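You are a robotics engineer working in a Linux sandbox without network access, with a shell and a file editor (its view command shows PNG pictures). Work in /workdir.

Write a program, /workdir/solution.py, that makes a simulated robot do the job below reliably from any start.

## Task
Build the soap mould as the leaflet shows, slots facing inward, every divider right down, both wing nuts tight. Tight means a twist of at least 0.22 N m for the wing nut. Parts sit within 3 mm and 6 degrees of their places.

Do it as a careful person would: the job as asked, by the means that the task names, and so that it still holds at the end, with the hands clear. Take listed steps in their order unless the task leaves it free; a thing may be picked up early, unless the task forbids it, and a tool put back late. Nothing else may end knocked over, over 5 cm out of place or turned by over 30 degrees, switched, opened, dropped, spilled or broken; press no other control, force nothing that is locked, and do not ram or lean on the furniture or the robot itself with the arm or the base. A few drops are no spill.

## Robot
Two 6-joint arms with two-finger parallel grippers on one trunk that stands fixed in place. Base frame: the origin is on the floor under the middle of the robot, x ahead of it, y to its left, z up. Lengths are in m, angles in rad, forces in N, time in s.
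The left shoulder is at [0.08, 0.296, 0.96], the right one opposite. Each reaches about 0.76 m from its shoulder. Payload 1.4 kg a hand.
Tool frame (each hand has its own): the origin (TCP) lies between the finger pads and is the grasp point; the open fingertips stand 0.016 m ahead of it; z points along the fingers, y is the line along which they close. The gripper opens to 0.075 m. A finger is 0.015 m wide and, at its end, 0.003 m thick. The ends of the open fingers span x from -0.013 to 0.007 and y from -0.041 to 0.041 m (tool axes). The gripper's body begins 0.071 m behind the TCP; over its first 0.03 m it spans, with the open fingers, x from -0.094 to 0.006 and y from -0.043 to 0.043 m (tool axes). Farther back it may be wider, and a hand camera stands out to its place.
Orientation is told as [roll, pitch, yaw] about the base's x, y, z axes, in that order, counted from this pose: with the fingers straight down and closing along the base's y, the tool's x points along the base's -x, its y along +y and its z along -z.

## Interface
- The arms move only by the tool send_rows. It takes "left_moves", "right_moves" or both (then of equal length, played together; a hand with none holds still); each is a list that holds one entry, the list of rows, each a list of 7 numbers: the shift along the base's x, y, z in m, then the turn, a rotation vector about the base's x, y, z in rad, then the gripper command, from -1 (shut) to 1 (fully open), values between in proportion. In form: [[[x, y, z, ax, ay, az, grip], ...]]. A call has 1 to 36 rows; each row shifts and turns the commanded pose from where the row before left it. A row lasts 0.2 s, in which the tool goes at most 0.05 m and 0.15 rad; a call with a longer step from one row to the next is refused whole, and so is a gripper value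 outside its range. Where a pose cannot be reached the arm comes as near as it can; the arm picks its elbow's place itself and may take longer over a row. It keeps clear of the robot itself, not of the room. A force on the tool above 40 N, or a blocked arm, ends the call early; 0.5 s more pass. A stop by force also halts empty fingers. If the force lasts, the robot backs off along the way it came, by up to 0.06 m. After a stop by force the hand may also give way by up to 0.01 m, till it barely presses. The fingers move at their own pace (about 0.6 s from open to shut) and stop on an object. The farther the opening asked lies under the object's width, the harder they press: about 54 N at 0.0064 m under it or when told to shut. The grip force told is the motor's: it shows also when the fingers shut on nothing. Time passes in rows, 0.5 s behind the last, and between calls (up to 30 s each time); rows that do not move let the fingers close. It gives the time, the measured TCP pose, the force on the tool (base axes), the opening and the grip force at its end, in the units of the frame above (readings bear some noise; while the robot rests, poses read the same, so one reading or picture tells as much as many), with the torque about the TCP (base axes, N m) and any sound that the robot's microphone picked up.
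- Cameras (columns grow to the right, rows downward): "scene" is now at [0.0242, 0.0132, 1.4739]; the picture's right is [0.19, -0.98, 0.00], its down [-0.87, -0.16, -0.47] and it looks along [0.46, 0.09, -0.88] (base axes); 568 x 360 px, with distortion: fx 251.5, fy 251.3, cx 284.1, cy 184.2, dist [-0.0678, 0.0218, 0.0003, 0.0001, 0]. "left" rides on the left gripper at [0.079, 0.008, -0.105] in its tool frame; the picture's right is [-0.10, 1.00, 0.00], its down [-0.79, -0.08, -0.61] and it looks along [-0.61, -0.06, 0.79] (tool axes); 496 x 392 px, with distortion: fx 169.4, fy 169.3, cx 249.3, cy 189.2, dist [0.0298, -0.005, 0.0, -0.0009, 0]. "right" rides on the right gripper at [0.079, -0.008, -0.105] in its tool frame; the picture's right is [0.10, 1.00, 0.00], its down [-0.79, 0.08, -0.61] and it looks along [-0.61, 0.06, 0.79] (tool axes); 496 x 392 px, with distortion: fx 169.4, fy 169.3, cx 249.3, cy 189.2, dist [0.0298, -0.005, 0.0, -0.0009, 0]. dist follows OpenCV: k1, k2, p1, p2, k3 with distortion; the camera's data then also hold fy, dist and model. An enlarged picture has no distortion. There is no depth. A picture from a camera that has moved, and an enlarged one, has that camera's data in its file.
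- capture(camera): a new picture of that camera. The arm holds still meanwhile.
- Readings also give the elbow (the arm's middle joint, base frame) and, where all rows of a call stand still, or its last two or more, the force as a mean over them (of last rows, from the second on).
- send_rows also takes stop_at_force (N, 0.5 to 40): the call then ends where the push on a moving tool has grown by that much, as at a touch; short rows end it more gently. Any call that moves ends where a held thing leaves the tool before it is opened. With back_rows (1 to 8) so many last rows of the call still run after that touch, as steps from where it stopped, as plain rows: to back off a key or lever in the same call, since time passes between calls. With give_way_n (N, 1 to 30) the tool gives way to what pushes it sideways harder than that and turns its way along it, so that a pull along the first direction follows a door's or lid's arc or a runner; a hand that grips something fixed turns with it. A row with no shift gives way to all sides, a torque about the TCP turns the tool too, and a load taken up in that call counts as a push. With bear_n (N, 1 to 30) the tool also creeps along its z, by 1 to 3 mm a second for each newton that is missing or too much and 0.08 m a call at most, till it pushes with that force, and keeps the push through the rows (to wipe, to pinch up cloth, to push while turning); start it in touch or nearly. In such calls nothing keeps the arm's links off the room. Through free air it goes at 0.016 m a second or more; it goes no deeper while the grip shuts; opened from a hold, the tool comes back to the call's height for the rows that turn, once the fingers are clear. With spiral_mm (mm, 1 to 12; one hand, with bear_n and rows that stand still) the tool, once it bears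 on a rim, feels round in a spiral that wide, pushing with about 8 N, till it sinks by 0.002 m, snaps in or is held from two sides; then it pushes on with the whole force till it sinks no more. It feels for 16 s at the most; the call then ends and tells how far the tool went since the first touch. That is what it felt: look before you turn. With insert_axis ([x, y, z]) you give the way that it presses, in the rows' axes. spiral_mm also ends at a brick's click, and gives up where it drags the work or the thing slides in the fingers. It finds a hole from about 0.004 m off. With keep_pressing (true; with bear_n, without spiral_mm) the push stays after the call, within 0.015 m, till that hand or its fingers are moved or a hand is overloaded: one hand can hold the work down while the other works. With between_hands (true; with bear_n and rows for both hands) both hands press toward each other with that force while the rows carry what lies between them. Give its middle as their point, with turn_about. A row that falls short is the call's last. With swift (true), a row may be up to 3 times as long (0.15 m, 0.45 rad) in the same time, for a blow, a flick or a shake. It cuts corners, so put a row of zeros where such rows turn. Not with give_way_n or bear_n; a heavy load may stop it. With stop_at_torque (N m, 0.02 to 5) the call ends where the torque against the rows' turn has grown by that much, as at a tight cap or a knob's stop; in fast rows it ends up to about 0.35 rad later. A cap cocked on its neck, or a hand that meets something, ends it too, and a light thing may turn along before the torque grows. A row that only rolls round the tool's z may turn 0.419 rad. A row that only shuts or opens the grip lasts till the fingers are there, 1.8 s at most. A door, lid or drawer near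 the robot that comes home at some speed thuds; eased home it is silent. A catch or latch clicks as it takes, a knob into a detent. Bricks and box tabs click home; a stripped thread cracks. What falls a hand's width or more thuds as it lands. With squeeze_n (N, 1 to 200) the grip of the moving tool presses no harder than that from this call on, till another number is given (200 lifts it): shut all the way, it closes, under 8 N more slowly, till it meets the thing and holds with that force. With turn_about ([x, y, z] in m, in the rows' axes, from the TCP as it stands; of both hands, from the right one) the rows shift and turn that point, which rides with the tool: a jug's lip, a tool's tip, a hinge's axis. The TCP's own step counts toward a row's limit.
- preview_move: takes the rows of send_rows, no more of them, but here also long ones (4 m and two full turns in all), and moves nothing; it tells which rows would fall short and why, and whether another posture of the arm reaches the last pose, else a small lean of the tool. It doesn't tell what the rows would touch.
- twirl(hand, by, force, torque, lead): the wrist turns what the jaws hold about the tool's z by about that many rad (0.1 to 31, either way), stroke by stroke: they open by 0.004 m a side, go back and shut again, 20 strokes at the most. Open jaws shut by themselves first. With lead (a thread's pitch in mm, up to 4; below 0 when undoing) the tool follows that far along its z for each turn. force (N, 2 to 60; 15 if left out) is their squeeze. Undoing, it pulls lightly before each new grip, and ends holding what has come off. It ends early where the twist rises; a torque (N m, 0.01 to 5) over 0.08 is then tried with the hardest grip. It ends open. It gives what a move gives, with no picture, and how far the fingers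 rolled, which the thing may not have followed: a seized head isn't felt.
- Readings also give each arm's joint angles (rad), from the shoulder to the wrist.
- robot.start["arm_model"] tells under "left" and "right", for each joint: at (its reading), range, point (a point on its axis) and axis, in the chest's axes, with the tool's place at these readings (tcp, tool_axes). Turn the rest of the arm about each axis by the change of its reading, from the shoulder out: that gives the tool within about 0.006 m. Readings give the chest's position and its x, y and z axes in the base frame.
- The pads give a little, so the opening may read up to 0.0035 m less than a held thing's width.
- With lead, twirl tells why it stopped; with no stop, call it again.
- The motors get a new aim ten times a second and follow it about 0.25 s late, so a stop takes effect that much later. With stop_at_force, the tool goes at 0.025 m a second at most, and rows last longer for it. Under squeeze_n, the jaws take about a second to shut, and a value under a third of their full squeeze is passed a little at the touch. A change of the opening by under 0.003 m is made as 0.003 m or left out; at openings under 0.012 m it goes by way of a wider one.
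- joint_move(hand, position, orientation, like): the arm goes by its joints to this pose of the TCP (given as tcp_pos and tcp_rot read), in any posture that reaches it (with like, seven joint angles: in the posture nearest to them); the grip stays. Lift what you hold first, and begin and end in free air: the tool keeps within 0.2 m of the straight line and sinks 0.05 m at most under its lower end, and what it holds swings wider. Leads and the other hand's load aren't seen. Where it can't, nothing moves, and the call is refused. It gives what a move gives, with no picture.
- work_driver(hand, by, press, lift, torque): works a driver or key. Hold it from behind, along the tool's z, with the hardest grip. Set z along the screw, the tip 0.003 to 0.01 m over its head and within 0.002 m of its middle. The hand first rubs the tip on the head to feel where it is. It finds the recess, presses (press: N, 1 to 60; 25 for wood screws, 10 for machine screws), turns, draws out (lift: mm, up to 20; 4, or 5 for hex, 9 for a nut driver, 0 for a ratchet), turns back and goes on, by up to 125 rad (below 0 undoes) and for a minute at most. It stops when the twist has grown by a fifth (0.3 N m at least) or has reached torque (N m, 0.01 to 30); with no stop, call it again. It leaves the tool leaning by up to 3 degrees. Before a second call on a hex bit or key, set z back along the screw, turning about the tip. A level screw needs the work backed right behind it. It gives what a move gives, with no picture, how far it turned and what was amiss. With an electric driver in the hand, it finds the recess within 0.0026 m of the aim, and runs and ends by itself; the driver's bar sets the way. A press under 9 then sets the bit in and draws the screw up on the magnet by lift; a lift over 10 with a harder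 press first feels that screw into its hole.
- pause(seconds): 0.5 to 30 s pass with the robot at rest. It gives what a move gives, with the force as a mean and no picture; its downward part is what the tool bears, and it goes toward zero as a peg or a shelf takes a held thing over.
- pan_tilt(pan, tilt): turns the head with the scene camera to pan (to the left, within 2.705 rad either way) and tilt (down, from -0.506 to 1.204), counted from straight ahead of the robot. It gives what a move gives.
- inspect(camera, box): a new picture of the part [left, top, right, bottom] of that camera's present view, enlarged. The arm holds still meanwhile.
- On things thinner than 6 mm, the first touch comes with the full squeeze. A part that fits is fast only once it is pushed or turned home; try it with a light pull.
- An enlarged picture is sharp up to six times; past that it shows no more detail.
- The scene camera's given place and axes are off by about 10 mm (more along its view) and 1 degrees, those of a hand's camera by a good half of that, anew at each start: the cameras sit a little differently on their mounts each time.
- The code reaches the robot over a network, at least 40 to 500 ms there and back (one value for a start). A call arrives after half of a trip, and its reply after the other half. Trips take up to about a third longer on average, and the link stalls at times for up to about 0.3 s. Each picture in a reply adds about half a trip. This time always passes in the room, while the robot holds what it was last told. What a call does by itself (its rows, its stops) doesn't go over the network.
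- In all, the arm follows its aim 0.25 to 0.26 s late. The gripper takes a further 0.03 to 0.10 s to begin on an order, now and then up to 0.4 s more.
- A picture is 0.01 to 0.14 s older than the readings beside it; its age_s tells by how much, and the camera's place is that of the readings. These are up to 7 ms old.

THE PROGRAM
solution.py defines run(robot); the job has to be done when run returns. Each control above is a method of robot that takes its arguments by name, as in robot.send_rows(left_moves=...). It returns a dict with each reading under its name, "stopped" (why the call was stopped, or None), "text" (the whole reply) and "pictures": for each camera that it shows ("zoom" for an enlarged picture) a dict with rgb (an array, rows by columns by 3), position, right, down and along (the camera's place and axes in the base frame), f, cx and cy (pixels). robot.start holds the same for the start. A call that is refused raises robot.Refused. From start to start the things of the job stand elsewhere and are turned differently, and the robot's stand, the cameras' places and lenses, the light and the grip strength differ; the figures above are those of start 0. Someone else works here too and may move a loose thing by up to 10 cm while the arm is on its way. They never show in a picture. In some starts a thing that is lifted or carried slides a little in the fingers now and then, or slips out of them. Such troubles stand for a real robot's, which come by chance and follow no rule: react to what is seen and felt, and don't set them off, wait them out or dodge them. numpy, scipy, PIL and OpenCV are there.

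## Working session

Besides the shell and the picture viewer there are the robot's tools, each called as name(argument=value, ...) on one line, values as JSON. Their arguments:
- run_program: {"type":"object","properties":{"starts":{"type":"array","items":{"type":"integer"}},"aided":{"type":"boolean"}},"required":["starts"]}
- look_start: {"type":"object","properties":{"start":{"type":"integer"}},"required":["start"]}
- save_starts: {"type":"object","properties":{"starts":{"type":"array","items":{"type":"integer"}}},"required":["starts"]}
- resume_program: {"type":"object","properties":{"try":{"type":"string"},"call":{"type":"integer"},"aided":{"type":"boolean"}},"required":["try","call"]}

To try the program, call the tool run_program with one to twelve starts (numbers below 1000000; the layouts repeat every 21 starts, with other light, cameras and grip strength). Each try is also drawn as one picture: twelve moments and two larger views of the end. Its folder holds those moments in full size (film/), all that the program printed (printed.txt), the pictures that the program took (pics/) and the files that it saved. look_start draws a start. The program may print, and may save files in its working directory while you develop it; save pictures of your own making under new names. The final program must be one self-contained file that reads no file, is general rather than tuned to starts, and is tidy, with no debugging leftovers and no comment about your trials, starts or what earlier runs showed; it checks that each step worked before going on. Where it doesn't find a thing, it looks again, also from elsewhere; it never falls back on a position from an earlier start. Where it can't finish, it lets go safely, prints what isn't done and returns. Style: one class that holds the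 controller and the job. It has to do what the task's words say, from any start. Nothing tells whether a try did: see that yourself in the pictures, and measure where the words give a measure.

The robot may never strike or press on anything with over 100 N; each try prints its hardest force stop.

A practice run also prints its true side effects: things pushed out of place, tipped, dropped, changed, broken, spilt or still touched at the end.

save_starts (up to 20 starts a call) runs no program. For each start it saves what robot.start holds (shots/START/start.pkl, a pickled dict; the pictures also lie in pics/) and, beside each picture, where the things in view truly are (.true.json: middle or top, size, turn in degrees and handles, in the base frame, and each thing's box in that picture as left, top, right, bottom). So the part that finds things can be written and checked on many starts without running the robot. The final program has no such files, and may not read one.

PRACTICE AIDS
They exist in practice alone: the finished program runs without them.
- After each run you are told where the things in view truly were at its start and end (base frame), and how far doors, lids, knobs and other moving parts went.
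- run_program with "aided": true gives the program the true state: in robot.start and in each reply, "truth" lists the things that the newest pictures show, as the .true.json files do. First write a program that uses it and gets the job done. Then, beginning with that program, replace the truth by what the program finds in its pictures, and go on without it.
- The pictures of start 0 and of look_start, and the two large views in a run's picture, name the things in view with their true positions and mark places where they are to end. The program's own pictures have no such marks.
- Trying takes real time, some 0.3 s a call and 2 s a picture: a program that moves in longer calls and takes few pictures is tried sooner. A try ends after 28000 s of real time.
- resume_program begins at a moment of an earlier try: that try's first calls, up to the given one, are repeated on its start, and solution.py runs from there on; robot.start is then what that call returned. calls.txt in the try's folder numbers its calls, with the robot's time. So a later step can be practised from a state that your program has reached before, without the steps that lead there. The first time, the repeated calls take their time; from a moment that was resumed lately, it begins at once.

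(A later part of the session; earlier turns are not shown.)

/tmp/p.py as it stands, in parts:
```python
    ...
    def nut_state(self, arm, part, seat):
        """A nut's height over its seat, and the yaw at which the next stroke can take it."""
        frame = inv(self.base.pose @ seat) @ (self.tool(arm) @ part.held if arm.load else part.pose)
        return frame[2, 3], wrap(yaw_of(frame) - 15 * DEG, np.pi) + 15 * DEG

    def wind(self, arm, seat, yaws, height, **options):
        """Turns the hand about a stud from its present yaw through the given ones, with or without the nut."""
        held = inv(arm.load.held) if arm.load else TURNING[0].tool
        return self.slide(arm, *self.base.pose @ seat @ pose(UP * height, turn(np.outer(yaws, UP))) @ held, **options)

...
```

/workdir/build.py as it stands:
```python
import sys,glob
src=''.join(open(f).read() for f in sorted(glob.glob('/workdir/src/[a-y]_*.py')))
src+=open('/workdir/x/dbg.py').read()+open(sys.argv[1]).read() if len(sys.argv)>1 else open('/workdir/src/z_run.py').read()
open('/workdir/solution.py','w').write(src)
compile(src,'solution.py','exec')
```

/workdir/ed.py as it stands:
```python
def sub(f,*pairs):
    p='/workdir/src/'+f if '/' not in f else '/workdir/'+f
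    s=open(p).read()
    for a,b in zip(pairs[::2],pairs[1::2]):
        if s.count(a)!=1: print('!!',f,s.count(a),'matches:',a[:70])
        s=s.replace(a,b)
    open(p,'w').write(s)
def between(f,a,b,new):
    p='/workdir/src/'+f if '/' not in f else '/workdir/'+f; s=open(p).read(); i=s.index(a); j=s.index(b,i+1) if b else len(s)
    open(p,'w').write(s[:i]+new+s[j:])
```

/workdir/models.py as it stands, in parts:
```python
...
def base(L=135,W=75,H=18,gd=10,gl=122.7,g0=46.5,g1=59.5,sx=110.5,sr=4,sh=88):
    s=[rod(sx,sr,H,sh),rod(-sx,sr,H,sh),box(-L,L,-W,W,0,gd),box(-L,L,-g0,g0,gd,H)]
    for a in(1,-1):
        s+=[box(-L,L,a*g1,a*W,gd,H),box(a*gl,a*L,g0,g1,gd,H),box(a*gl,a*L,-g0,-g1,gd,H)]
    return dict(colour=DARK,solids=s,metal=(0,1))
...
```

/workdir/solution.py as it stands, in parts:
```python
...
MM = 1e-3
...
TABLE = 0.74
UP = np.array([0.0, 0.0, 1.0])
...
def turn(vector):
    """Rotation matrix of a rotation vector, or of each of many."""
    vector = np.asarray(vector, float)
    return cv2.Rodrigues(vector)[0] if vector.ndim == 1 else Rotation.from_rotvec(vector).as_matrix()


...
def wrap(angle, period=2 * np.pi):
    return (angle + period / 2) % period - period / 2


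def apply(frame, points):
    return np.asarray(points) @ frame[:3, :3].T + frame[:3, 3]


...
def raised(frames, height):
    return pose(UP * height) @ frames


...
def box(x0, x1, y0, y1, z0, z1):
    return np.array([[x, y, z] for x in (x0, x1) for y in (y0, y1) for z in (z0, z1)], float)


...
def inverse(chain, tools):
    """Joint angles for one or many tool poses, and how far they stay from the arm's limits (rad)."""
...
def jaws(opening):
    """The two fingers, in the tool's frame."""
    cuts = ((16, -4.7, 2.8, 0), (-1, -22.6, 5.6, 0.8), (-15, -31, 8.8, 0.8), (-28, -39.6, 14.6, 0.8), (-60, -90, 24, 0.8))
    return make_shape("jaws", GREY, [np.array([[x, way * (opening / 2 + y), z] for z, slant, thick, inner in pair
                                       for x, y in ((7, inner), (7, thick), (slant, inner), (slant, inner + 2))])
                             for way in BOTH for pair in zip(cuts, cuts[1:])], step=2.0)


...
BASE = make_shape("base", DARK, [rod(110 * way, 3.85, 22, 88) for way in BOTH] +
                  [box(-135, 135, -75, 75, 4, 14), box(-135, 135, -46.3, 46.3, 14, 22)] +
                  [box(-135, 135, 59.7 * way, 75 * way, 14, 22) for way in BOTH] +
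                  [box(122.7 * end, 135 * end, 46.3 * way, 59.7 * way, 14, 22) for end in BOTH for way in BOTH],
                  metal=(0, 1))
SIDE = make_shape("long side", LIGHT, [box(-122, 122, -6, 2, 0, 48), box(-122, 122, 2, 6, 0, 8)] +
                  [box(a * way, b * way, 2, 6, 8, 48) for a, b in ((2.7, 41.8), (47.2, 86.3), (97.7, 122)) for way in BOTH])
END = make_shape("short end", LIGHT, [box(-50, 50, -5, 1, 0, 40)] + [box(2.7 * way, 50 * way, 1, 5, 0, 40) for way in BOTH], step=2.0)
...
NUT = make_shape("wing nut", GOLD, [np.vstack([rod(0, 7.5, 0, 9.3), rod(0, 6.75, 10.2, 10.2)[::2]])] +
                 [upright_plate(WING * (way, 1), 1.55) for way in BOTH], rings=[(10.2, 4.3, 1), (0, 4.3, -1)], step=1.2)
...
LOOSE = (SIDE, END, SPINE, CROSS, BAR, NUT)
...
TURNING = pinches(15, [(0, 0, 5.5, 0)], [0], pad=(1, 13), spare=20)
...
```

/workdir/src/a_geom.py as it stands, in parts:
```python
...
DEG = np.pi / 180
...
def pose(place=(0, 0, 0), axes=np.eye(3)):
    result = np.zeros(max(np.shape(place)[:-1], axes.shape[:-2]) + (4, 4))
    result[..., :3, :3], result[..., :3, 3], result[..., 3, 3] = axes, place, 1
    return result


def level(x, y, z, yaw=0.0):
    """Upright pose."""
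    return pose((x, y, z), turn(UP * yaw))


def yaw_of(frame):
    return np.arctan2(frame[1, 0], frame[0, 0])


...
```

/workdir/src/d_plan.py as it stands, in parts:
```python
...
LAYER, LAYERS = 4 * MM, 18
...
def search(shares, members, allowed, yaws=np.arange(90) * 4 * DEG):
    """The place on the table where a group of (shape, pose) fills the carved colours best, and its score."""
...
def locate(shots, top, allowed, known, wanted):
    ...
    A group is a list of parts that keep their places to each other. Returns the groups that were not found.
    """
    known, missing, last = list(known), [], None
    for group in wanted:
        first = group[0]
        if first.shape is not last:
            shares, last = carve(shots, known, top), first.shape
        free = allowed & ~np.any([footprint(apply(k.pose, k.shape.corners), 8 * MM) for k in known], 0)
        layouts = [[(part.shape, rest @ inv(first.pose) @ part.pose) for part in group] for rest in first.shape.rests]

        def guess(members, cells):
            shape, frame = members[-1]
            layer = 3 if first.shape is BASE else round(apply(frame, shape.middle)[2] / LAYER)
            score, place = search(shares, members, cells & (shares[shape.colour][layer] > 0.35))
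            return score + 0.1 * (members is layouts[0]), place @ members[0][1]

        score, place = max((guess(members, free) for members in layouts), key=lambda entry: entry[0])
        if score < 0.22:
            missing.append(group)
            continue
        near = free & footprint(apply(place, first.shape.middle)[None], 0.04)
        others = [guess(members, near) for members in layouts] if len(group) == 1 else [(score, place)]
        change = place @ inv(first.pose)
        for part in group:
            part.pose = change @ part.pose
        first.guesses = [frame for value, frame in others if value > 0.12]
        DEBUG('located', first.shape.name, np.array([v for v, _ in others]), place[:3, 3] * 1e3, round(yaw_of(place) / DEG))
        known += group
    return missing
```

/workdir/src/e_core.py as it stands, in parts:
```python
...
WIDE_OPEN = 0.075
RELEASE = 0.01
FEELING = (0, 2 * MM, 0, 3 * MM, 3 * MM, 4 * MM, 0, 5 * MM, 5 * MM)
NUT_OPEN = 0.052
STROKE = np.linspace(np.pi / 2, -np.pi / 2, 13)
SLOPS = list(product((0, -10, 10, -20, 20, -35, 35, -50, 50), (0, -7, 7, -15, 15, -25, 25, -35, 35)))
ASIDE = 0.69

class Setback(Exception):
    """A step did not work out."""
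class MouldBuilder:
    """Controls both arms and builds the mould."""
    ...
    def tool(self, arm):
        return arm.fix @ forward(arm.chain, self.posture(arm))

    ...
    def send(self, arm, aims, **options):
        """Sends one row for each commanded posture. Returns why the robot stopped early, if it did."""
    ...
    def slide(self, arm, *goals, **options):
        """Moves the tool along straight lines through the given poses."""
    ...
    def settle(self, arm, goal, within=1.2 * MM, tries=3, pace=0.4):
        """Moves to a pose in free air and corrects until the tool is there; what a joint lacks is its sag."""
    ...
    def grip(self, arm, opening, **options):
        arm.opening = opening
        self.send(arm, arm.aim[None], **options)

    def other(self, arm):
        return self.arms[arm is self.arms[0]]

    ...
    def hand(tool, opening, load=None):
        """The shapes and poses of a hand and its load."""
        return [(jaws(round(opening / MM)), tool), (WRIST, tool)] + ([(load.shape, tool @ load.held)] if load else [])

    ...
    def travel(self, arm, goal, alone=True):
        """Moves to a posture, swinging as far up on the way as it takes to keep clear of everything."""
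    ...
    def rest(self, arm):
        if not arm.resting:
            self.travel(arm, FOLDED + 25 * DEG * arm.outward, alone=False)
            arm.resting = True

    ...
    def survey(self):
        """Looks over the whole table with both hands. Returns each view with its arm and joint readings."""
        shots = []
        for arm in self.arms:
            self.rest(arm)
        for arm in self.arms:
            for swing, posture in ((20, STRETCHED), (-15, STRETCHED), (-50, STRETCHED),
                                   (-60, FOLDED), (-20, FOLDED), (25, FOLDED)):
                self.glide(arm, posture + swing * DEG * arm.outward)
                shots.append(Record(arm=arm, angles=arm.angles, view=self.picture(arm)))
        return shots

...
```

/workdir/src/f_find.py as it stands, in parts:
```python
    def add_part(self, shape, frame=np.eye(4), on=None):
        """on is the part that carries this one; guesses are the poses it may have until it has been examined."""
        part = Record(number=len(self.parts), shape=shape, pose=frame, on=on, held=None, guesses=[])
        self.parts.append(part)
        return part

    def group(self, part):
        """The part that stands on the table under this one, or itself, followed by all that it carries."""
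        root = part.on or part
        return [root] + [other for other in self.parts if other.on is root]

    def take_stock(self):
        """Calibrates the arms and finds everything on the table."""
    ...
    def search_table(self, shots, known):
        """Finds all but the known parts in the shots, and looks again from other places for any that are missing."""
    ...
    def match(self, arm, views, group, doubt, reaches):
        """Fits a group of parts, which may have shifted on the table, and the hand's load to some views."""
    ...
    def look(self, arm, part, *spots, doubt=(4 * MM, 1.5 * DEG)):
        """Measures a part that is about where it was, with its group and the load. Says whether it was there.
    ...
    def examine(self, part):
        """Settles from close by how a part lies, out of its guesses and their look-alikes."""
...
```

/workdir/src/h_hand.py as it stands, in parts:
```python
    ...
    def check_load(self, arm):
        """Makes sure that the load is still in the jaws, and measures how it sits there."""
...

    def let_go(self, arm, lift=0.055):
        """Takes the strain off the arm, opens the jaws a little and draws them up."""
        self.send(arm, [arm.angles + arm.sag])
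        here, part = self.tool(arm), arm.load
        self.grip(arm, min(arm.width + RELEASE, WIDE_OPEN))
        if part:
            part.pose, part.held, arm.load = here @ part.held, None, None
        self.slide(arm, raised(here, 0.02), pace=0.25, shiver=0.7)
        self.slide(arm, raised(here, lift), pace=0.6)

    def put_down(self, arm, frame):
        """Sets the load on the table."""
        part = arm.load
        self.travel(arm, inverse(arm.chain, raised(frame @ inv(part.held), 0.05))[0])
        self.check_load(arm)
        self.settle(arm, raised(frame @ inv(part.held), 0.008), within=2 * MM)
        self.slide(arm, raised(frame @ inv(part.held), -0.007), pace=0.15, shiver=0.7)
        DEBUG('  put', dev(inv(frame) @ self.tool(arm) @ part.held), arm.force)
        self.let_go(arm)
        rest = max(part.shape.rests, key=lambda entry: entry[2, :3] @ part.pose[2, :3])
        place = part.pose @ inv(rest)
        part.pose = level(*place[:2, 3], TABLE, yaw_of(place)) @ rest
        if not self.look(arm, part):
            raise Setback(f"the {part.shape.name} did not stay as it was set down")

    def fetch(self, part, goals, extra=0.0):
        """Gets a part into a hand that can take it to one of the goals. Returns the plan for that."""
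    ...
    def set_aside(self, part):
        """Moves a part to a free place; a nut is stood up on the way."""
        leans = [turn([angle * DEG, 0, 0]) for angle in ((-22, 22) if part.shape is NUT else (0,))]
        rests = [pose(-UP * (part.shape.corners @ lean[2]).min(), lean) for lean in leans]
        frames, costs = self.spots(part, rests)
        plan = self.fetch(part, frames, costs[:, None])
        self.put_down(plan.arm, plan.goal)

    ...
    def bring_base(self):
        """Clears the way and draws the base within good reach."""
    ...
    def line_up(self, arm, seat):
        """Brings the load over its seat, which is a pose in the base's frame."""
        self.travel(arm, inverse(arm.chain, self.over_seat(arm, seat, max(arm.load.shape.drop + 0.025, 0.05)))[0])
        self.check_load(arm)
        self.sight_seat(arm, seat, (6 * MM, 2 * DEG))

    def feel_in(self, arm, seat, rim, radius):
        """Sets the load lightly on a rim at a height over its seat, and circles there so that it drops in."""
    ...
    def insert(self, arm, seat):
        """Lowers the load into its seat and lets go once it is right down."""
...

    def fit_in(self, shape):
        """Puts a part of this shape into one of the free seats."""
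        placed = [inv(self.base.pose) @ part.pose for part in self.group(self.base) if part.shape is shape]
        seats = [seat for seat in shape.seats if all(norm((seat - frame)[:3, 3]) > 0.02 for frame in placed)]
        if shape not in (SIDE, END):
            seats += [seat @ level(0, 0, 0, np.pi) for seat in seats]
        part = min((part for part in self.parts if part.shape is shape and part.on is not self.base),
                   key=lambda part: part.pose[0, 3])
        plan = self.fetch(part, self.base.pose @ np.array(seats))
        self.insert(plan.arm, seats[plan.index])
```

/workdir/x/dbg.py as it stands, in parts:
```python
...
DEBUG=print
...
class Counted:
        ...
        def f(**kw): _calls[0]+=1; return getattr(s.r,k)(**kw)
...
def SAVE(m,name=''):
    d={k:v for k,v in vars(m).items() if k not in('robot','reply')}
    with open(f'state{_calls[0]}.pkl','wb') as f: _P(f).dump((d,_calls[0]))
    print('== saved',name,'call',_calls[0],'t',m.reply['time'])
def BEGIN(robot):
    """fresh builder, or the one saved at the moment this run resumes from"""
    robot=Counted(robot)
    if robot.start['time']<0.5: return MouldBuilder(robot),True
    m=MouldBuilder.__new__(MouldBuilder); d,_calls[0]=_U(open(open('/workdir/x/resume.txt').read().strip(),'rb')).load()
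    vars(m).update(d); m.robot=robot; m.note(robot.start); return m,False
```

resume_program(try="024_start0", call=637, aided=true)

```text
start 0: the program ran to its end; ended at 1417 s after 130 calls; force stops 0; side effects: mould nut is still touched; picture: runs/027_start0/film.png
truly, at the start (base frame, m): mould base middle [0.509, 0.13, 0.784], turned -90.0 degrees; long mould side middle [0.327, 0.382, 0.764], turned 92.0 degrees; short mould end middle [0.462, 0.316, 0.76], turned -31.0 degrees; clamp bar middle [0.351, 0.126, 0.748], turned 139.0 degrees; long mould side middle [0.65, 0.533, 0.764], turned 178.0 degrees; short mould end middle [0.625, 0.277, 0.76], turned -76.0 degrees; clamp bar middle [0.539, 0.411, 0.748], turned 6.0 degrees; long divider middle [0.584, -0.161, 0.764], turned -58.0 degrees; cross divider middle [0.498, -0.215, 0.773], turned -58.0 degrees; cross divider middle [0.526, -0.197, 0.773], turned -58.0 degrees; cross divider middle [0.555, -0.179, 0.773], turned -58.0 degrees; wing nut middle [0.384, 0.007, 0.747], turned 160.0 degrees; wing nut middle [0.429, -0.157, 0.747], turned -32.0 degrees; divider block middle [0.541, -0.188, 0.747], turned -58.0 degrees
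truly, at the end (base frame, m): mould base middle [0.362, 0.034, 0.784], turned -88.0 degrees; long mould side middle [0.309, 0.032, 0.778], turned -88.0 degrees; short mould end middle [0.365, -0.059, 0.782], turned 2.0 degrees; clamp bar middle [0.359, 0.143, 0.804], turned 92.0 degrees; long mould side middle [0.416, 0.035, 0.778], turned 92.0 degrees; short mould end middle [0.36, 0.125, 0.782], turned -178.0 degrees; clamp bar middle [0.366, -0.075, 0.804], turned -88.0 degrees; long divider middle [0.363, 0.033, 0.78], turned 92.0 degrees; cross divider middle [0.364, -0.011, 0.789], turned 2.0 degrees; cross divider middle [0.363, 0.033, 0.789], turned 2.0 degrees; cross divider middle [0.362, 0.078, 0.789], turned 2.0 degrees; wing nut middle [0.366, -0.076, 0.822], turned 91.0 degrees; wing nut middle [0.429, -0.157, 0.747], turned -32.0 degrees; divider block middle [0.536, -0.191, 0.747], turned -57.0 degrees; leaflet middle [0.794, 0.028, 0.873], turned -100.0 degrees
ag [-0.2  1.8] w 13.9 None ['chest axes: [[1.0, 0.0, 0.0], [0.0, 1.0, 0.0], [0.0, 0.0, 1.0]]', 'head pan, tilt: [0.187, 1.082]']
d6 [-0.4 -0.2  1.6 -0.1  0.6 71.8] F [-1.2 -3.5  0.2] Tz 0.23 lag [-0.1  1.9] w 13.9 None ['chest axes: [[1.0, 0.0, -0.0001], [0.0, 1.0, 0.0], [0.0001, 0.0, 1.0]]', 'head pan, tilt: [0.187, 1.082]']
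d8 [-0.2 -0.2  1.5 -0.2  0.5 70.2] F [-1.3 -1.6 -0.4] Tz 0.18 lag [-0.2  2.3] w 13.9 None ['chest axes: [[1.0, 0.0, 0.0], [0.0, 1.0, 0.0], [0.0, 0.0, 1.0]]', 'head pan, tilt: [0.187, 1.082]']
d10 [-0.2 -0.1  1.4 -0.3  0.3 68.4] F [ 0.1 -0.6  1.4] Tz 0.2 lag [-0.2  2.5] w 13.9 None ['chest axes: [[1.0, 0.0, 0.0], [0.0, 1.0, 0.0], [0.0, 0.0, 1.0]]', 'head pan, tilt: [0.187, 1.082]']
d12 [-0.3 -0.1  1.4 -0.3  0.4 66. ] F [-0.8 -0.9  0.7] Tz 0.18 lag [-0.2  2.1] w 13.9 None ['chest axes: [[1.0, 0.0, 0.0], [0.0, 1.0, 0.0], [0.0, 0.0, 1.0]]', 'head pan, tilt: [0.187, 1.082]']
d14 [-0.5 -0.   1.3 -0.2  0.7 63.8] F [-3.1 -4.   0.5] Tz 0.3 lag [-0.3  1.8] w 13.9 None ['chest axes: [[1.0, 0.0, 0.0], [0.0, 1.0, 0.0], [0.0, 0.0, 1.0]]', 'head pan, tilt: [0.187, 1.082]']
d16 [-0.5 -0.2  1.8 -0.2  0.5 62.2] F [-0.4 -0.2  0.6] Tz 0.27 lag [-0.2  2.3] w 13.9 None ['chest axes: [[1.0, 0.0, 0.0], [0.0, 1.0, 0.0], [0.0, 0.0, 1.0]]', 'head pan, tilt: [0.187, 1.082]']
d18 [-0.1 -0.2  1.3 -0.2  0.2 60.8] F [0.7 0.1 2.5] Tz 0.27 lag [-0.2  2.8] w 13.9 None ['chest axes: [[1.0, 0.0, 0.0], [0.0, 1.0, 0.0], [0.0, 0.0, 1.0]]', 'head pan, tilt: [0.187, 1.082]']
d20 [-0.1 -0.1  1.4 -0.2  0.3 58.4] F [-0.1 -0.2  1.4] Tz 0.25 lag [-0.2  2.5] w 13.9 None ['chest axes: [[1.0, 0.0, 0.0], [0.0, 1.0, 0.0], [0.0, 0.0, 1.0]]', 'head pan, tilt: [0.187, 1.082]']
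d22 [-0.1 -0.2  1.5 -0.2  0.5 56.5] F [-1.3 -1.2  1.7] Tz 0.32 lag [-0.3  2.5] w 13.9 None ['chest axes: [[1.0, 0.0, 0.0], [0.0, 1.0, 0.0], [0.0, 0.0, 1.0]]', 'head pan, tilt: [0.187, 1.082]']
d24 [-0.2 -0.2  1.3 -0.3  0.3 54.8] F [-0.9 -1.   1. ] Tz 0.29 lag [-0.3  2.8] w 13.9 None ['chest axes: [[1.0, 0.0, 0.0], [0.0, 1.0, 0.0], [0.0, 0.0, 1.0]]', 'head pan, tilt: [0.187, 1.082]']
d26 [-0.1 -0.5  1.8 -0.1  0.3 52.6] F [2.2 2.4 0.5] Tz 0.24 lag [-0.1  2.7] w 13.9 None ['chest axes: [[1.0, 0.0, 0.0], [0.0, 1.0, 0.0], [0.0, 0.0, 1.0]]', 'head pan, tilt: [0.187, 1.082]']
d28 [ 0.1  0.4  1.6 -0.1  0.4 50.6] F [3.3 1.7 0.4] Tz 0.24 lag [-0.3  2.6] w 14.1 None ['chest axes: [[1.0, 0.0, 0.0], [0.0, 1.0, 0.0], [0.0, 0.0, 1.0]]', 'head pan, tilt: [0.187, 1.082]']
    [('mould base', 0.74, -88.0), ('wing nut', 0.812, 91.0)]
```

```bash
cd /workdir && grep -v "^#\|saved" runs/027_start0/printed.txt | sed "s/, 'head pan.*//; s/'chest axes[^']*'//; s/\['chest position[^']*'//" | cut -c1-170 | head -70
```

```text
s0 [ -0.4   0.4   7.6  -0.5   1.  -89.1] F [ 1.9  0.9 -0.1] Tz 0.07 lag [0.3 0.3] w 13.9 None [
    [('mould base', 0.74, -88.0), ('wing nut', 0.819, -52.0)]
  nut 8.5 91 width 0.0137
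s1 [  1.    1.2   7.3  -0.1   1.2 -89.1] F [ 0.4 -0.1  0.1] Tz 0.02 lag [0.4 0.4] w 13.9 None [
    [('mould base', 0.74, -88.0), ('wing nut', 0.818, 128.0)]
  nut 7.96 92 width 0.0137
s2 [  0.5  -0.2   6.8  -0.8   0.9 -89.3] F [ 2.8 -0.4  2. ] Tz 0.1 lag [0.4 0.2] w 13.9 None [
    [('mould base', 0.74, -88.0), ('wing nut', 0.817, -52.0)]
  nut 7.2 91 width 0.0139
s3 [  0.8  -1.9   6.   -0.6   0.4 -89.3] F [4.6 1.2 1.3] Tz 0.07 lag [0.5 0.2] w 13.7 None [
    [('mould base', 0.74, -88.0), ('wing nut', 0.817, 128.0)]
  nut 6.7 91 width 0.0137
s4 [  0.5  -2.    5.6  -0.8   0.3 -89.3] F [1.9 0.1 1.6] Tz 0.07 lag [0.5 0.1] w 13.7 None [
    [('mould base', 0.74, -88.0), ('wing nut', 0.816, -52.0)]
  nut 6.12 92 width 0.0139
s5 [  1.   -1.    4.9  -0.8   0.4 -88.8] F [ 2.1 -0.5  2. ] Tz 0.07 lag [0.3 0.5] w 13.7 None [
    [('mould base', 0.74, -88.0), ('wing nut', 0.816, 128.0)]
  nut 5.61 92 width 0.0139
s6 [  0.4  -1.    4.1  -0.8   1.1 -88.6] F [ 1.9 -0.5  0.1] Tz 0.11 lag [0.3 0.8] w 13.9 None [
    [('mould base', 0.74, -88.0), ('wing nut', 0.815, -51.0)]
  nut 4.96 92 width 0.0139
s7 [  0.8  -1.3   4.1  -0.6   0.6 -89.3] F [ 5.5  2.7 -0.1] Tz 0.03 lag [0.4 0.1] w 13.9 None [
    [('mould base', 0.74, -88.0), ('wing nut', 0.814, 128.0)]
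  nut 4.47 91 width 0.0137
s8 [  0.7  -2.1   3.5  -0.8   0.5 -89.2] F [5.  3.1 0.1] Tz 0.06 lag [0.3 0.2] w 13.7 None [
    [('mould base', 0.74, -88.0), ('wing nut', 0.814, -52.0)]
  nut 3.86 92 width 0.0139
s9 [  1.3  -2.2   2.8  -0.6   0.2 -88.8] F [ 6.   2.9 -0.2] Tz 0.05 lag [0.3 0.6] w 13.7 None [
    [('mould base', 0.74, -88.0), ('wing nut', 0.813, 128.0)]
  nut 3.32 92 width 0.0139
s10 [  0.8  -0.8   2.4  -0.6   0.2 -89.2] F [6.6 2.4 1. ] Tz 0.11 lag [ 0.1 -0. ] w 13.7 None [
    [('mould base', 0.74, -88.0), ('wing nut', 0.813, -52.0)]
  nut 2.66 91 width 0.0139
s11 [  0.   -1.7   1.2  -0.9   0.  -88.3] F [ 1.5 -0.1  2. ] Tz 0.1 lag [0.1 0.8] w 13.9 None [
    [('mould base', 0.74, -88.0), ('wing nut', 0.812, 129.0)]
  nut 1.84 93 width 0.0139
s12 [ 0.1 -0.1  2.  -0.6  0.5 74.8] F [-0.3  1.   0.4] Tz -0.08 lag [0. 0.] w 13.9 stopped in row 16 (right hand): the torque grew by the amount asked; the commanded pose
    [('mould base', 0.74, -88.0), ('wing nut', 0.812, 112.0)]
d2 [-0.4  0.1  1.3 -0.3  0.4 74.4] F [-2.2 -3.5  0.3] Tz 0.07 lag [-0.1  0.6] w 13.9 None [
d4 [-0.1 -0.1  1.5 -0.4  0.4 73.7] F [1.2 0.8 0.4] Tz 0.16 lag [-0.2  1.8] w 13.9 None [
d6 [-0.4 -0.2  1.6 -0.1  0.6 71.8] F [-1.2 -3.5  0.2] Tz 0.23 lag [-0.1  1.9] w 13.9 None [
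d8 [-0.2 -0.2  1.5 -0.2  0.5 70.2] F [-1.3 -1.6 -0.4] Tz 0.18 lag [-0.2  2.3] w 13.9 None [
d10 [-0.2 -0.1  1.4 -0.3  0.3 68.4] F [ 0.1 -0.6  1.4] Tz 0.2 lag [-0.2  2.5] w 13.9 None [
d12 [-0.3 -0.1  1.4 -0.3  0.4 66. ] F [-0.8 -0.9  0.7] Tz 0.18 lag [-0.2  2.1] w 13.9 None [
d14 [-0.5 -0.   1.3 -0.2  0.7 63.8] F [-3.1 -4.   0.5] Tz 0.3 lag [-0.3  1.8] w 13.9 None [
d16 [-0.5 -0.2  1.8 -0.2  0.5 62.2] F [-0.4 -0.2  0.6] Tz 0.27 lag [-0.2  2.3] w 13.9 None [
d18 [-0.1 -0.2  1.3 -0.2  0.2 60.8] F [0.7 0.1 2.5] Tz 0.27 lag [-0.2  2.8] w 13.9 None [
d20 [-0.1 -0.1  1.4 -0.2  0.3 58.4] F [-0.1 -0.2  1.4] Tz 0.25 lag [-0.2  2.5] w 13.9 None [
d22 [-0.1 -0.2  1.5 -0.2  0.5 56.5] F [-1.3 -1.2  1.7] Tz 0.32 lag [-0.3  2.5] w 13.9 None [
d24 [-0.2 -0.2  1.3 -0.3  0.3 54.8] F [-0.9 -1.   1. ] Tz 0.29 lag [-0.3  2.8] w 13.9 None [
d26 [-0.1 -0.5  1.8 -0.1  0.3 52.6] F [2.2 2.4 0.5] Tz 0.24 lag [-0.1  2.7] w 13.9 None [
d28 [ 0.1  0.4  1.6 -0.1  0.4 50.6] F [3.3 1.7 0.4] Tz 0.24 lag [-0.3  2.6] w 14.1 None [
    [('mould base', 0.74, -88.0), ('wing nut', 0.812, 91.0)]
```

```bash
cd /workdir && grep "saved stopped" runs/027_start0/printed.txt && cat > x/e8.py <<'E'
def run(robot):
    m,fresh=BEGIN(robot)
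    arm=next(a for a in m.arms if a.load); part=arm.load; seat=m.seat@level(0,0,0,-STROKE[0]); other=m.other(arm)
    def truth():
        r=m.robot.capture(camera=other.side)
        t=r['truth']; t=t['things'] if isinstance(t,dict) else t
        return [x['yaw'] for x in t if x['name']=='wing nut' and x['centre'][2]>0.8 or x['name']=='mould base']
    h,yaw=m.nut_state(arm,part,seat)
    for d in range(10,175,10):
        m.wind(arm,seat,[yaw-d*DEG],h,pace=0.2); t0=arm.torque[2]; txt=m.reply['text']
        m.send(arm,[arm.aim]*5); txt+=m.reply['text']
        print(d,round(yaw_of(inv(m.base.pose@seat)@m.tool(arm)@part.held)/DEG,1),'Tz',t0,arm.torque[2],'lag',((arm.aim-arm.angles)/DEG).round(1)[5],'w',arm.width,truth(),[l for l in txt.split('\n') if any(w in l for w in('sound','heard','crack','micro'))])
    print(m.reply['text'][:900])
E
python3 build.py x/e8.py && ls runs/027_start0/state*.pkl | sort | tail -1 | sed 's#^#/workdir/#' > x/resume.txt; cat x/resume.txt
```

```text
== saved stopped call 752 t 1397.6
/workdir/runs/027_start0/state752.pkl
```

resume_program(try="027_start0", call=752, aided=true)

```text
start 0: the program ran to its end; ended at 1474 s after 51 calls; force stops 0; side effects: mould nut is still touched; picture: runs/028_start0/film.png
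truly, at the start (base frame, m): mould base middle [0.509, 0.13, 0.784], turned -90.0 degrees; long mould side middle [0.327, 0.382, 0.764], turned 92.0 degrees; short mould end middle [0.462, 0.316, 0.76], turned -31.0 degrees; clamp bar middle [0.351, 0.126, 0.748], turned 139.0 degrees; long mould side middle [0.65, 0.533, 0.764], turned 178.0 degrees; short mould end middle [0.625, 0.277, 0.76], turned -76.0 degrees; clamp bar middle [0.539, 0.411, 0.748], turned 6.0 degrees; long divider middle [0.584, -0.161, 0.764], turned -58.0 degrees; cross divider middle [0.498, -0.215, 0.773], turned -58.0 degrees; cross divider middle [0.526, -0.197, 0.773], turned -58.0 degrees; cross divider middle [0.555, -0.179, 0.773], turned -58.0 degrees; wing nut middle [0.384, 0.007, 0.747], turned 160.0 degrees; wing nut middle [0.429, -0.157, 0.747], turned -32.0 degrees; divider block middle [0.541, -0.188, 0.747], turned -58.0 degrees
truly, at the end (base frame, m): mould base middle [0.497, -0.056, 0.784], turned -178.0 degrees; long mould side middle [0.495, -0.004, 0.778], turned -178.0 degrees; short mould end middle [0.405, -0.06, 0.782], turned -87.0 degrees; clamp bar middle [0.607, -0.052, 0.804], turned 2.0 degrees; long mould side middle [0.499, -0.11, 0.778], turned 2.0 degrees; short mould end middle [0.589, -0.052, 0.782], turned 93.0 degrees; clamp bar middle [0.388, -0.061, 0.804], turned -178.0 degrees; long divider middle [0.498, -0.056, 0.78], turned 3.0 degrees; cross divider middle [0.453, -0.058, 0.789], turned -87.0 degrees; cross divider middle [0.497, -0.056, 0.789], turned -87.0 degrees; cross divider middle [0.542, -0.054, 0.789], turned -87.0 degrees; wing nut middle [0.387, -0.061, 0.822], turned -38.0 degrees; wing nut middle [0.429, -0.157, 0.747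], turned -32.0 degrees; divider block middle [0.536, -0.191, 0.747], turned -57.0 degrees; leaflet middle [0.794, 0.028, 0.873], turned -100.0 degrees
10 67.6 Tz 0.27 0.12 lag 1.7 w 0.0139 [-88.0, 106.0] []
20 58.3 Tz 0.28 0.23 lag 2.4 w 0.0139 [-88.0, 97.0] []
30 48.3 Tz 0.43 0.24 lag 2.2 w 0.0141 [-88.0, 89.0] []
40 38.4 Tz 0.36 0.28 lag 2.4 w 0.0144 [-88.0, 85.0] []
50 28.3 Tz 0.28 0.25 lag 2.3 w 0.0146 [-88.0, 84.0] []
60 19.9 Tz 0.55 0.43 lag 3.6 w 0.0148 [-88.0, 77.0] []
70 10.6 Tz 0.71 0.54 lag 4.1 w 0.0148 [-88.0, 68.0] []
80 0.7 Tz 0.84 0.61 lag 4.0 w 0.0148 [-93.0, 59.0] []
90 -8.8 Tz 0.71 0.63 lag 4.2 w 0.0148 [-100.0, 49.0] []
100 -19.5 Tz 0.63 0.56 lag 3.4 w 0.0148 [-109.0, 38.0] []
110 -30.1 Tz 0.7 0.46 lag 2.8 w 0.015 [-118.0, 27.0] []
120 -40.5 Tz 0.43 0.42 lag 2.3 w 0.015 [-128.0, 16.0] []
130 -51.0 Tz 0.39 0.38 lag 1.9 w 0.0152 [-138.0, 5.0] []
140 -61.6 Tz 0.41 0.38 lag 1.5 w 0.0154 [-149.0, -7.0] []
150 -71.9 Tz 0.46 0.32 lag 1.5 w 0.0154 [-159.0, -17.0] []
160 -82.2 Tz 0.51 0.38 lag 1.5 w 0.0154 [-169.0, -28.0] []
170 -92.1 Tz 0.5 0.43 lag 1.8 w 0.0154 [-178.0, -38.0] []
time: 1473.8
left_tcp_pos: [0.226, 0.0785, 0.9822]
left_tcp_rot: [-0.04, -0.812, -0.866]
left_ft_force: [-0.6, 0.3, 0.2]
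left_mean force: [0.28, 0.0, -0.12]
left_torque: [-0.02, 0.03, -0.01]
left_gripper_width: 0.0747
left_gripper_force: 0.1
left_joint angles: [0.92, -0.557, 0.0, 2.386, 0.501, 1.569, 0.037]
left_elbow: [-0.012, 0.3949, 1.1841]
right_tcp_pos: [0.3862, -0.0623, 0.8328]
right_tcp_rot: [0.11, 0.04, -1.035]
right_ft_force: [5.1, 3.7, -0.7]
right_mean force: [6.35, 3.4, -0.17]
right_torque: [-0.19, 0.24, 0.43]
right_gripper_width: 0.0154
right_gripper_force: 53.8
right_joint angles: [0.503, 0.529, 0.0, 1.772, 0.735, 1.527, 1.543]
right_elbow: [0.194, -0.2261, 1.1882]
right joints allow a turn about the tool's z of: [0.349, -3.84]
chest position: [0.0001, 0.0, 0.9599]
chest axes: [[1.0, 0.0, -0.0001], [0.0, 1.0, -0.0001], [0.0001, 0.0001, 1.0]]
head pan, tilt: [0.187, 1.082]
```

```bash
cd /workdir && cat > src/i_nut.py <<'E'

    # -------------------------------------------------------------- the wing nuts

    def turning(self, seat, height, yaws, tool=TURNING[0].tool):
        """The tool's poses on a nut at a height over its seat, for each of some yaws."""
        return self.base.pose @ seat @ pose(UP * height, turn(np.outer(yaws, UP))) @ tool

    def stands(self, seats):
        """For each arm and nut's seat: the effort of a stroke, the arm, and the seat turned to face that arm."""
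        for arm, seat in product(self.arms, seats):
            x, y, _ = seat[:3, 3] - apply(inv(self.base.pose), arm.chain.points[0])
            facing = level(*seat[:3, 3], np.arctan2(y, x))
            yield self.effort(arm, self.turning(facing, 0, STROKE)).max(), arm, facing

    def nut_state(self, arm, part, seat):
        """A nut's height over its seat and its yaw there."""
        frame = inv(self.base.pose @ seat) @ (self.tool(arm) @ part.held if arm.load else part.pose)
        return frame[2, 3], yaw_of(frame)

    def start_nut(self, part):
        """Stands a nut up, takes it by its boss and slips it on a free stud. Returns the arm and the seat."""
        for _ in range(5):
            if part.guesses:
                self.examine(part)
            if part.pose[2, 2] > 0.7:
                break
            self.set_aside(part)
        else:
            raise Setback("the wing nut would not stand up")
        goals = list(product(self.stands(self.free_seats(NUT)), (0, np.pi)))
        extra = np.full((2, len(goals), len(NUT.grasps)), np.inf)
        for k, ((effort, arm, _), _) in enumerate(goals):
            extra[self.arms.index(arm), k, -len(TURNING):] = effort
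        plan = self.fetch(part, np.array([self.base.pose @ stand[2] @ level(0, 0, 0, flip) for stand, flip in goals]), extra)
        _, arm, seat = goals[plan.index][0]
        part.held = part.held @ level(0, 0, 0, np.pi * (part.held[0, 0] > 0))
        start = seat @ level(0, 0, 0, STROKE[0])
        self.line_up(arm, start)
        for radius in FEELING:
            self.feel_in(arm, start, NUT.drop, radius)
            if self.nut_state(arm, part, seat)[0] < NUT.drop - 4.5 * MM:
                part.on = self.base
                return arm, seat
            self.check_load(arm)
        raise Setback("the wing nut would not go on its stud")

    def take_nut(self, arm, part, seat):
        """Turns the open jaws back round a nut on its stud and shuts them on it."""
        def state():
            height, yaw = self.nut_state(arm, part, seat)
            return max(height, 2 * MM), wrap(yaw - 15 * DEG, np.pi) + 15 * DEG

        now = yaw_of(inv(self.base.pose @ seat) @ self.tool(arm) @ inv(TURNING[0].tool))
        height, yaw = state()
        self.slide(arm, *self.turning(seat, height + 0.007, np.linspace(now, yaw, 9)))
        if not self.look(arm, part, apply(part.pose, box(*[-0.02, 0.02] * 3)), doubt=(2.5 * MM, 1 * DEG)):
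            raise Setback("the wing nut is not on its stud")
        height, yaw = state()
        self.settle(arm, self.turning(seat, height, [yaw])[0])
        self.grip(arm, 0, squeeze_n=200)
        DEBUG('  nut', round(height * 1e3, 2), round(yaw / DEG), 'width', arm.width)
        if abs(arm.width - TURNING[0].width + 1 * MM) > 2.5 * MM:
            raise Setback("the jaws did not shut on the wing nut")
        part.held, arm.load = inv(self.tool(arm)) @ self.base.pose @ seat @ level(0, 0, height, yaw), part

    def twist(self, arm):
        """The mean torque against a clockwise turn, with the hand at rest."""
        readings = []
        for _ in range(3):
            self.send(arm, [arm.aim] * 2)
            readings.append(arm.torque[2])
        return np.mean(readings)

    def stroke(self, arm, seat, idle):
        """Turns the held nut by up to half a turn. Says whether it is tight; idle collects the free torques."""
        part = arm.load
        height, yaw = self.nut_state(arm, part, seat)
        way = self.turning(seat, height - 0.003, np.linspace(yaw, STROKE[-1], 13)[1:], inv(part.held))
        if not self.slide(arm, *way, pace=0.7 if height > 3.5 * MM else 0.25, stop_at_torque=0.15):
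            idle.append(arm.torque[2])
            return False
        friction, start = np.clip(np.median(idle), 0.04, 0.15), self.base.pose
        for step in np.arange(self.nut_state(arm, part, seat)[1], STROKE[-1], -8 * DEG):
            self.slide(arm, *self.turning(seat, height, [step - 8 * DEG], inv(part.held)), pace=0.2)
            twist = self.twist(arm) - friction
            DEBUG('  twist', round(step / DEG), round(twist, 3), 'friction', friction, 'lag', ((arm.aim - arm.angles) / DEG).round(1)[5])
            if twist > TIGHT + 0.02:
                self.look(arm, self.base, doubt=(4 * MM, 4 * DEG))
                spun = abs(wrap(yaw_of(self.base.pose) - yaw_of(start))) > 4 * DEG
                if twist > TIGHT + 0.12 or spun:
                    return height < 4 * MM
        return False

    def fasten(self, part):
        """Screws a nut down in strokes of half a turn until it is tight."""
        if part.on:
            seat = min(NUT.seats, key=lambda each: norm((self.base.pose @ each - part.pose)[:3, 3]))
            _, arm, seat = min(self.stands([seat]), key=lambda stand: stand[0])
            arm.opening = NUT_OPEN
            self.travel(arm, inverse(arm.chain, self.turning(seat, 0.06, [0])[0])[0])
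            self.look(arm, self.base, doubt=(6 * MM, 2 * DEG))
        else:
            arm, seat = self.start_nut(part)
        idle = [0.08]
        for _ in range(24):
            if not arm.load:
                self.take_nut(arm, part, seat)
            part.done = self.stroke(arm, seat, idle)
            frame = level(0, 0, *self.nut_state(arm, part, seat))
            self.release(arm, NUT_OPEN)
            part.pose = self.base.pose @ seat @ frame
            if part.done:
                return self.withdraw(arm)
        raise Setback("the wing nut would not go tight")
E
cat > src/j_job.py <<'E'

    # -------------------------------------------------------------- the whole job

    def free_hands(self):
        """After a setback: raises both hands clear. A part that is still well held stays in its hand."""
        for arm in self.arms:
            part = arm.load
            if part and not part.on and arm.width > arm.grasped - 2 * MM:
                self.withdraw(arm)
            elif self.tool(arm)[2, 3] < TABLE + 0.12:
                self.release(arm, min(arm.width + RELEASE, WIDE_OPEN))
                self.withdraw(arm)
            else:
                self.release(arm, WIDE_OPEN)

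    def recover(self):
        """Finds out anew where everything is."""
        self.free_hands()
        known = [self.parts[0]] + [arm.load for arm in self.arms if arm.load]
        for arm in self.arms:
            self.rest(arm)
        self.search_table(self.survey(), known)

    def work(self):
        """Goes through the leaflet's steps from wherever the job stands."""
        if self.parts:
            self.recover()
        else:
            self.take_stock()
        SAVE(self, 'stock')
        if not self.base.done:
            self.bring_base()
            SAVE(self, 'base')
        for shape in LOOSE:
            while left := [part for part in self.parts if part.shape is shape and not part.done]:
                part = min(left, key=lambda each: (each.on is not self.base, each.held is None, each.pose[0, 3]))
                (self.fasten if shape is NUT else self.fit_in)(part)
                SAVE(self, shape.name)

    def build(self):
        for _ in range(SETBACKS):
            try:
                self.work()
                break
            except (Setback, self.robot.Refused) as trouble:
                print(f"Setback: {trouble}.")
                TROUBLE(self)
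        self.free_hands()
        for arm in self.arms:
            self.rest(arm)
        left = [part.shape.name for part in self.parts if part.shape in LOOSE and not part.done]
        print("Not done: " + ", ".join(left) + "." if left else "The mould is built." if self.parts else "Nothing is done.")
E
cat > src/z_run.py <<'E'


def run(robot):
    MouldBuilder(robot).build()
E
cat > /tmp/p.py <<'E'
from ed import *
sub('e_core.py','NUT_OPEN = 0.052\n','NUT_OPEN = 0.052\nTIGHT = 0.22\nSETBACKS = 12\n',
'''        shots = []
        for arm in self.arms:
            self.rest(arm)
        for arm in self.arms:
            for swing''','''        shots = []
        for arm in self.arms:
            self.rest(arm)
        for arm in [each for each in self.arms if not each.load]:
            arm.opening = WIDE_OPEN
            for swing''')
sub('f_find.py','held=None, guesses=[])','held=None, guesses=[], done=False)')
between('h_hand.py','    def let_go(','    def put_down(','''    def release(self, arm, opening):
        """Takes the strain off the arm and opens the jaws."""
        self.send(arm, [arm.angles + arm.sag])
        if arm.load:
            arm.load.pose, arm.load.held, arm.load = self.tool(arm) @ arm.load.held, None, None
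        self.grip(arm, opening)

    def withdraw(self, arm, lift=0.055):
        here = self.tool(arm)
        self.slide(arm, raised(here, 0.02), pace=0.25, shiver=0.7)
        self.slide(arm, raised(here, lift), pace=0.6)

    def let_go(self, arm, lift=0.055):
        self.release(arm, min(arm.width + RELEASE, WIDE_OPEN))
        self.withdraw(arm, lift)

''')
between('h_hand.py','    def fit_in(',None,'''    def free_seats(self, shape):
        placed = [inv(self.base.pose) @ part.pose for part in self.group(self.base) if part.shape is shape]
        return [seat for seat in shape.seats if all(norm((seat - frame)[:3, 3]) > 0.025 for frame in placed)]

    def fit_in(self, part):
        """Puts a part into one of the free seats."""
        seats = self.free_seats(part.shape)
        if part.shape not in (SIDE, END):
            seats += [seat @ level(0, 0, 0, np.pi) for seat in seats]
        plan = self.fetch(part, self.base.pose @ np.array(seats))
        self.insert(plan.arm, seats[plan.index])
        part.done = True
''')
sub('h_hand.py','''0.025)
                return
''','''0.025)
                self.base.done = True
                return
''')
between('d_plan.py','        layouts = [[','        score, place = max(','''        layouts = [[rest @ inv(first.pose) @ part.pose for part in group] for rest in first.shape.rests]

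        def guess(frames, cells):
            """Tries the places where the last member's middle may be."""
            middle = apply(frames[-1], group[-1].shape.middle)
            members = [(part.shape, pose(middle * (-1, -1, 0)) @ frame) for part, frame in zip(group, frames)]
            layer = 3 if group[-1].shape is BASE else min(round(middle[2] / LAYER), LAYERS - 1)
            score, place = search(shares, members, cells & (shares[group[-1].shape.colour][layer] > 0.35))
            return score + 0.1 * (frames is layouts[0]), place @ members[0][1]

''')
sub('d_plan.py','max((guess(members, free) for members in layouts)','max((guess(frames, free) for frames in layouts)','[guess(members, near) for members in layouts]','[guess(frames, near) for frames in layouts]')
sub('x/dbg.py','def BEGIN(','''def TROUBLE(m):
    import traceback; print('  in',' > '.join(f.name for f in traceback.extract_tb(sys.exc_info()[2])),'call',_calls[0],'t',m.reply['time'])
    SAVE(m,'trouble')
    _troubles[0]+=1
    if _troubles[0]>=MAXT: raise SystemExit
_troubles=[0]; MAXT=3
def BEGIN(''')
E
PYTHONPATH=. python3 /tmp/p.py && cat > x/e9.py <<'E'
def run(robot):
    m,fresh=BEGIN(robot)
    if not fresh:
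        for p in m.parts:
            if not hasattr(p,'done'): p.done=p is m.base or p.on is m.base
        rec=m.recover
        def once(): m.__dict__.pop('recover')
        if 'trouble' not in open('/workdir/x/resume.txt').read(): m.recover=once
    try: m.build()
    except SystemExit: print('gave up')
E
sed -i "s/for k,v in vars(m).items() if k not in('robot','reply')/for k,v in vars(m).items() if k not in('robot','reply','recover')/; s#open(open('/workdir/x/resume.txt').read().strip(),'rb')#open(open('/workdir/x/resume.txt').read().split()[0],'rb')#" x/dbg.py
export OMP_NUM_THREADS=1 OPENBLAS_NUM_THREADS=1; python3 build.py x/e9.py && python3 -m pyflakes solution.py 2>&1 | head; cat t13.py | head -30
```

```text
python3.13: No module named pyflakes
from lib import *
import lib
from t10 import truth
import time,sys
ims=[]
NAME={'long mould side':SIDE,'short mould end':END,'clamp bar':BAR,'wing nut':NUT,'divider block':BLOCK,'mould base':BASE}
for n in map(int,sys.argv[1:]):
    base,shots=loadshots(n); t=time.time(); sh=[(s.view,s.camera) for s in shots]
    top,leaf=map_table(sh); O=[]; lib.DEBUG=lambda *a:O.append(a[2])
    P=lambda S,T=np.eye(4):Record(shape=S,pose=T)
    known=[P(LEAFLET,leaf),P(BASE,base)]
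    wanted=[[P(BLOCK)]+[P(*m) for m in RACK]]+[[P(S)] for S in (SIDE,SIDE,BAR,BAR,END,END,NUT,NUT)]
    miss=locate(sh,top,top&footprint(box(0,.8,-1,1,0,0))&~footprint(apply(leaf,box(-.21,.21,-.1,.4,0,0))),known,wanted)
    img=np.zeros(CELLS[::-1]+(3,),np.uint8); img[top]=(0,70,0); out=''
    for p in known+sum(wanted,[]): img[footprint(apply(p.pose,p.shape.corners))]=COL[p.shape.colour]
    for g,o in zip(wanted,O):
        S,T=g[0].shape,g[0].pose
        tr=min([t for t in truth(n) if NAME.get(t['name']) is S] or [dict(centre=[0,0],yaw=0)],key=lambda t:norm(T[:2,3]-t['centre'][:2]))
        out+=f" {S.name.split()[-1]} {o} d{norm(apply(T,S.middle)[:2]-tr['centre'][:2])*1e3:.0f} a{wrap(yaw_of(T)/DEG-tr['yaw']-90*(S is BAR),180):.0f};"
    print(n,round(time.time()-t,1),len(miss),leaf[:2,3],round(yaw_of(leaf)/DEG),out); ims.append(img[::-1,::-1])
sheet(ims,'v/m.png',4,0.5)
```

```bash
cd /workdir && export OMP_NUM_THREADS=1 OPENBLAS_NUM_THREADS=1; ls data | tr '\n' ' '; S=$(ls data | grep -o '^s[0-9]*\.pkl' | tr -dc '0-9\n' | tr '\n' ' '); sed -i 's/miss=locate(sh,/miss=locate(sh[:int(os.environ.get("N",99))],/; s/^import time,sys/import time,sys,os/; s/{S.name.split()\[-1\]} {o}/{S.name.split()[-1]} {o.max():.2f}{"" if o.argmax()==0 else "!"}/' t13.py; (python3 t13.py $S > /tmp/a.txt &  N=12 python3 t13.py $S > /tmp/b.txt; wait); cat /tmp/a.txt; echo; cat /tmp/b.txt
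```

```text
cal.pkl e2.pkl p1.pkl p2_484.pkl p2_509.pkl p3.pkl s0.pkl s1.pkl s10.pkl s13.pkl s16.pkl s17.pkl s9.pkl 0 5.5 0 [0.79  0.002] -101  block 0.46 d19 a-2; side 0.66 d12 a-1; side 0.42 d21 a-2; bar 0.78 d7 a-2; bar 0.52 d18 a-2; end 0.62 d15 a-4; end 0.57 d13 a0; nut 0.66 d7 a-3; nut 0.41 d19 a-28;
1 5.4 0 [ 0.772 -0.054] -99  block 0.45 d29 a-3; side 0.53 d18 a-2; side 0.49 d17 a-2; bar 0.69! d26 a-2; bar 0.55! d13 a-3; end 0.54 d20 a-5; end 0.54 d19 a-0; nut 0.54 d15 a-16; nut 0.50 d35 a-19;
10 5.3 0 [ 0.832 -0.102] -92  block 0.37 d733 a85; side 0.45 d5 a0; side 0.46 d3 a1; bar 0.66 d2 a2; bar 0.52 d10 a-3; end 0.62 d1 a-1; end 0.51 d5 a1; nut 0.55 d3 a-1; nut 0.50 d3 a11;
13 5.3 0 [0.858 0.05 ] -97  block 0.46 d16 a0; side 0.52 d9 a2; side 0.52 d12 a0; bar 0.73! d19 a0; bar 0.55 d8 a-3; end 0.59 d10 a3; end 0.57 d6 a-2; nut 0.53 d15 a2; nut 0.53 d15 a7;
16 5.2 0 [0.896 0.158] -88  block 0.45 d11 a1; side 0.52 d11 a3; side 0.48 d11 a2; bar 0.70! d8 a1; bar 0.53 d13 a4; end 0.60 d12 a1; end 0.53 d17 a6; nut 0.43 d10 a-12; nut 0.37 d4 a-8;
17 4.1 0 [ 0.786 -0.14 ] -89  block 0.36 d7 a-2; side 0.47 d4 a2; side 0.46 d3 a1; bar 0.67! d2 a0; bar 0.39 d9 a-4; end 0.83 d7 a0; end 0.49 d54 a0; nut 0.49 d5 a-7; nut 0.47 d2 a0;
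9 4.5 0 [0.816 0.054] -81  block 0.34 d15 a4; side 0.57 d11 a-1; side 0.43 d16 a0; bar 0.48! d12 a-0; bar 0.45! d12 a-1; end 0.43 d17 a5; end 0.40 d15 a-5; nut 0.50 d20 a7; nut 0.39 d20 a-4;

0 3.8 0 [0.79  0.002] -101  block 0.40 d20 a-1; side 0.54 d8 a-1; side 0.44 d21 a-2; bar 0.61! d9 a-1; bar 0.53 d11 a-4; end 0.58 d11 a-3; end 0.49 d13 a-4; nut 0.46 d16 a10; nut 0.47 d11 a-10;
1 3.6 0 [ 0.772 -0.054] -99  block 0.47 d29 a-3; side 0.54 d17 a-2; side 0.49 d19 a-4; bar 0.84 d12 a-3; bar 0.71 d23 a-4; end 0.62 d20 a-6; end 0.59 d18 a-1; nut 0.58 d21 a1; nut 0.55 d35 a-19;
10 3.7 0 [ 0.832 -0.102] -92  block 0.34 d734 a85; side 0.48 d1 a-1; side 0.43 d4 a0; bar 0.66 d2 a0; bar 0.54 d6 a-0; end 0.66 d1 a-1; end 0.49 d3 a5; nut 0.54 d4 a-1; nut 0.50 d2 a7;
13 3.7 0 [0.858 0.05 ] -97  block 0.38 d14 a0; side 0.53 d11 a0; side 0.48 d10 a1; bar 0.56 d6 a-2; bar 0.53! d16 a-1; end 0.59 d7 a0; end 0.55 d7 a1; nut 0.58 d15 a2; nut 0.54 d15 a5;
16 3.7 0 [0.896 0.158] -88  block 0.42 d8 a1; side 0.55 d14 a2; side 0.47 d14 a1; bar 0.68! d6 a0; bar 0.56 d14 a0; end 0.57 d18 a3; end 0.52 d13 a1; nut 0.42 d4 a-8; nut 0.36 d5 a-31;
17 3.6 0 [ 0.786 -0.14 ] -89  block 0.35 d10 a-1; side 0.47 d3 a1; side 0.46 d1 a1; bar 0.80 d3 a-2; bar 0.37 d19 a4; end 0.50 d3 a-2; end 0.48 d11 a0; nut 0.51 d4 a-13; nut 0.51 d5 a-5;
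9 3.6 0 [0.816 0.054] -81  block 0.32 d24 a-0; side 0.56 d11 a-1; side 0.45 d10 a0; bar 0.66 d10 a-1; bar 0.53 d16 a0; end 0.54 d15 a-6; end 0.50 d19 a-4; nut 0.55 d20 a3; nut 0.50 d17 a-10;
```

```bash
cd /workdir && echo /workdir/runs/023_start0/state613.pkl > x/resume.txt && cat > s.py <<'E'
"""compact log: python3 s.py RUN [START] [pattern]"""
import sys,glob,re
for d in sorted(sum((glob.glob(f'runs/{int(r):03d}_start*') for r in (range(int(sys.argv[1].split('-')[0]),int(sys.argv[1].split('-')[-1])+1))),[])):
    L=open(d+'/printed.txt').read().split('\n'); out=[]; tries=0; picks=0; dr=0
    for l in L:
        if l.startswith('  from'): tries+=1
        if l.startswith('plan'): picks+=1
        if l.startswith('  dragged'): dr+=1
        m=re.match(r'== saved (.*) call (\d+)',l)
        if m:
            out.append(f"{''.join(w[0] for w in m[1].split())}{m[2]}:{picks}p{tries}t"+(f'{dr}d' if dr else '')); tries=picks=dr=0
        if l.startswith(('Setback','  in ','Not done','The mould','gave up','Nothing')) or 'Error' in l: out.append('\n    '+l[:170].replace('build > work > ','')+'\n    '*l.startswith('  in'))
    print(d[5:],' '.join(out))
E
```

```text
(no output)
```

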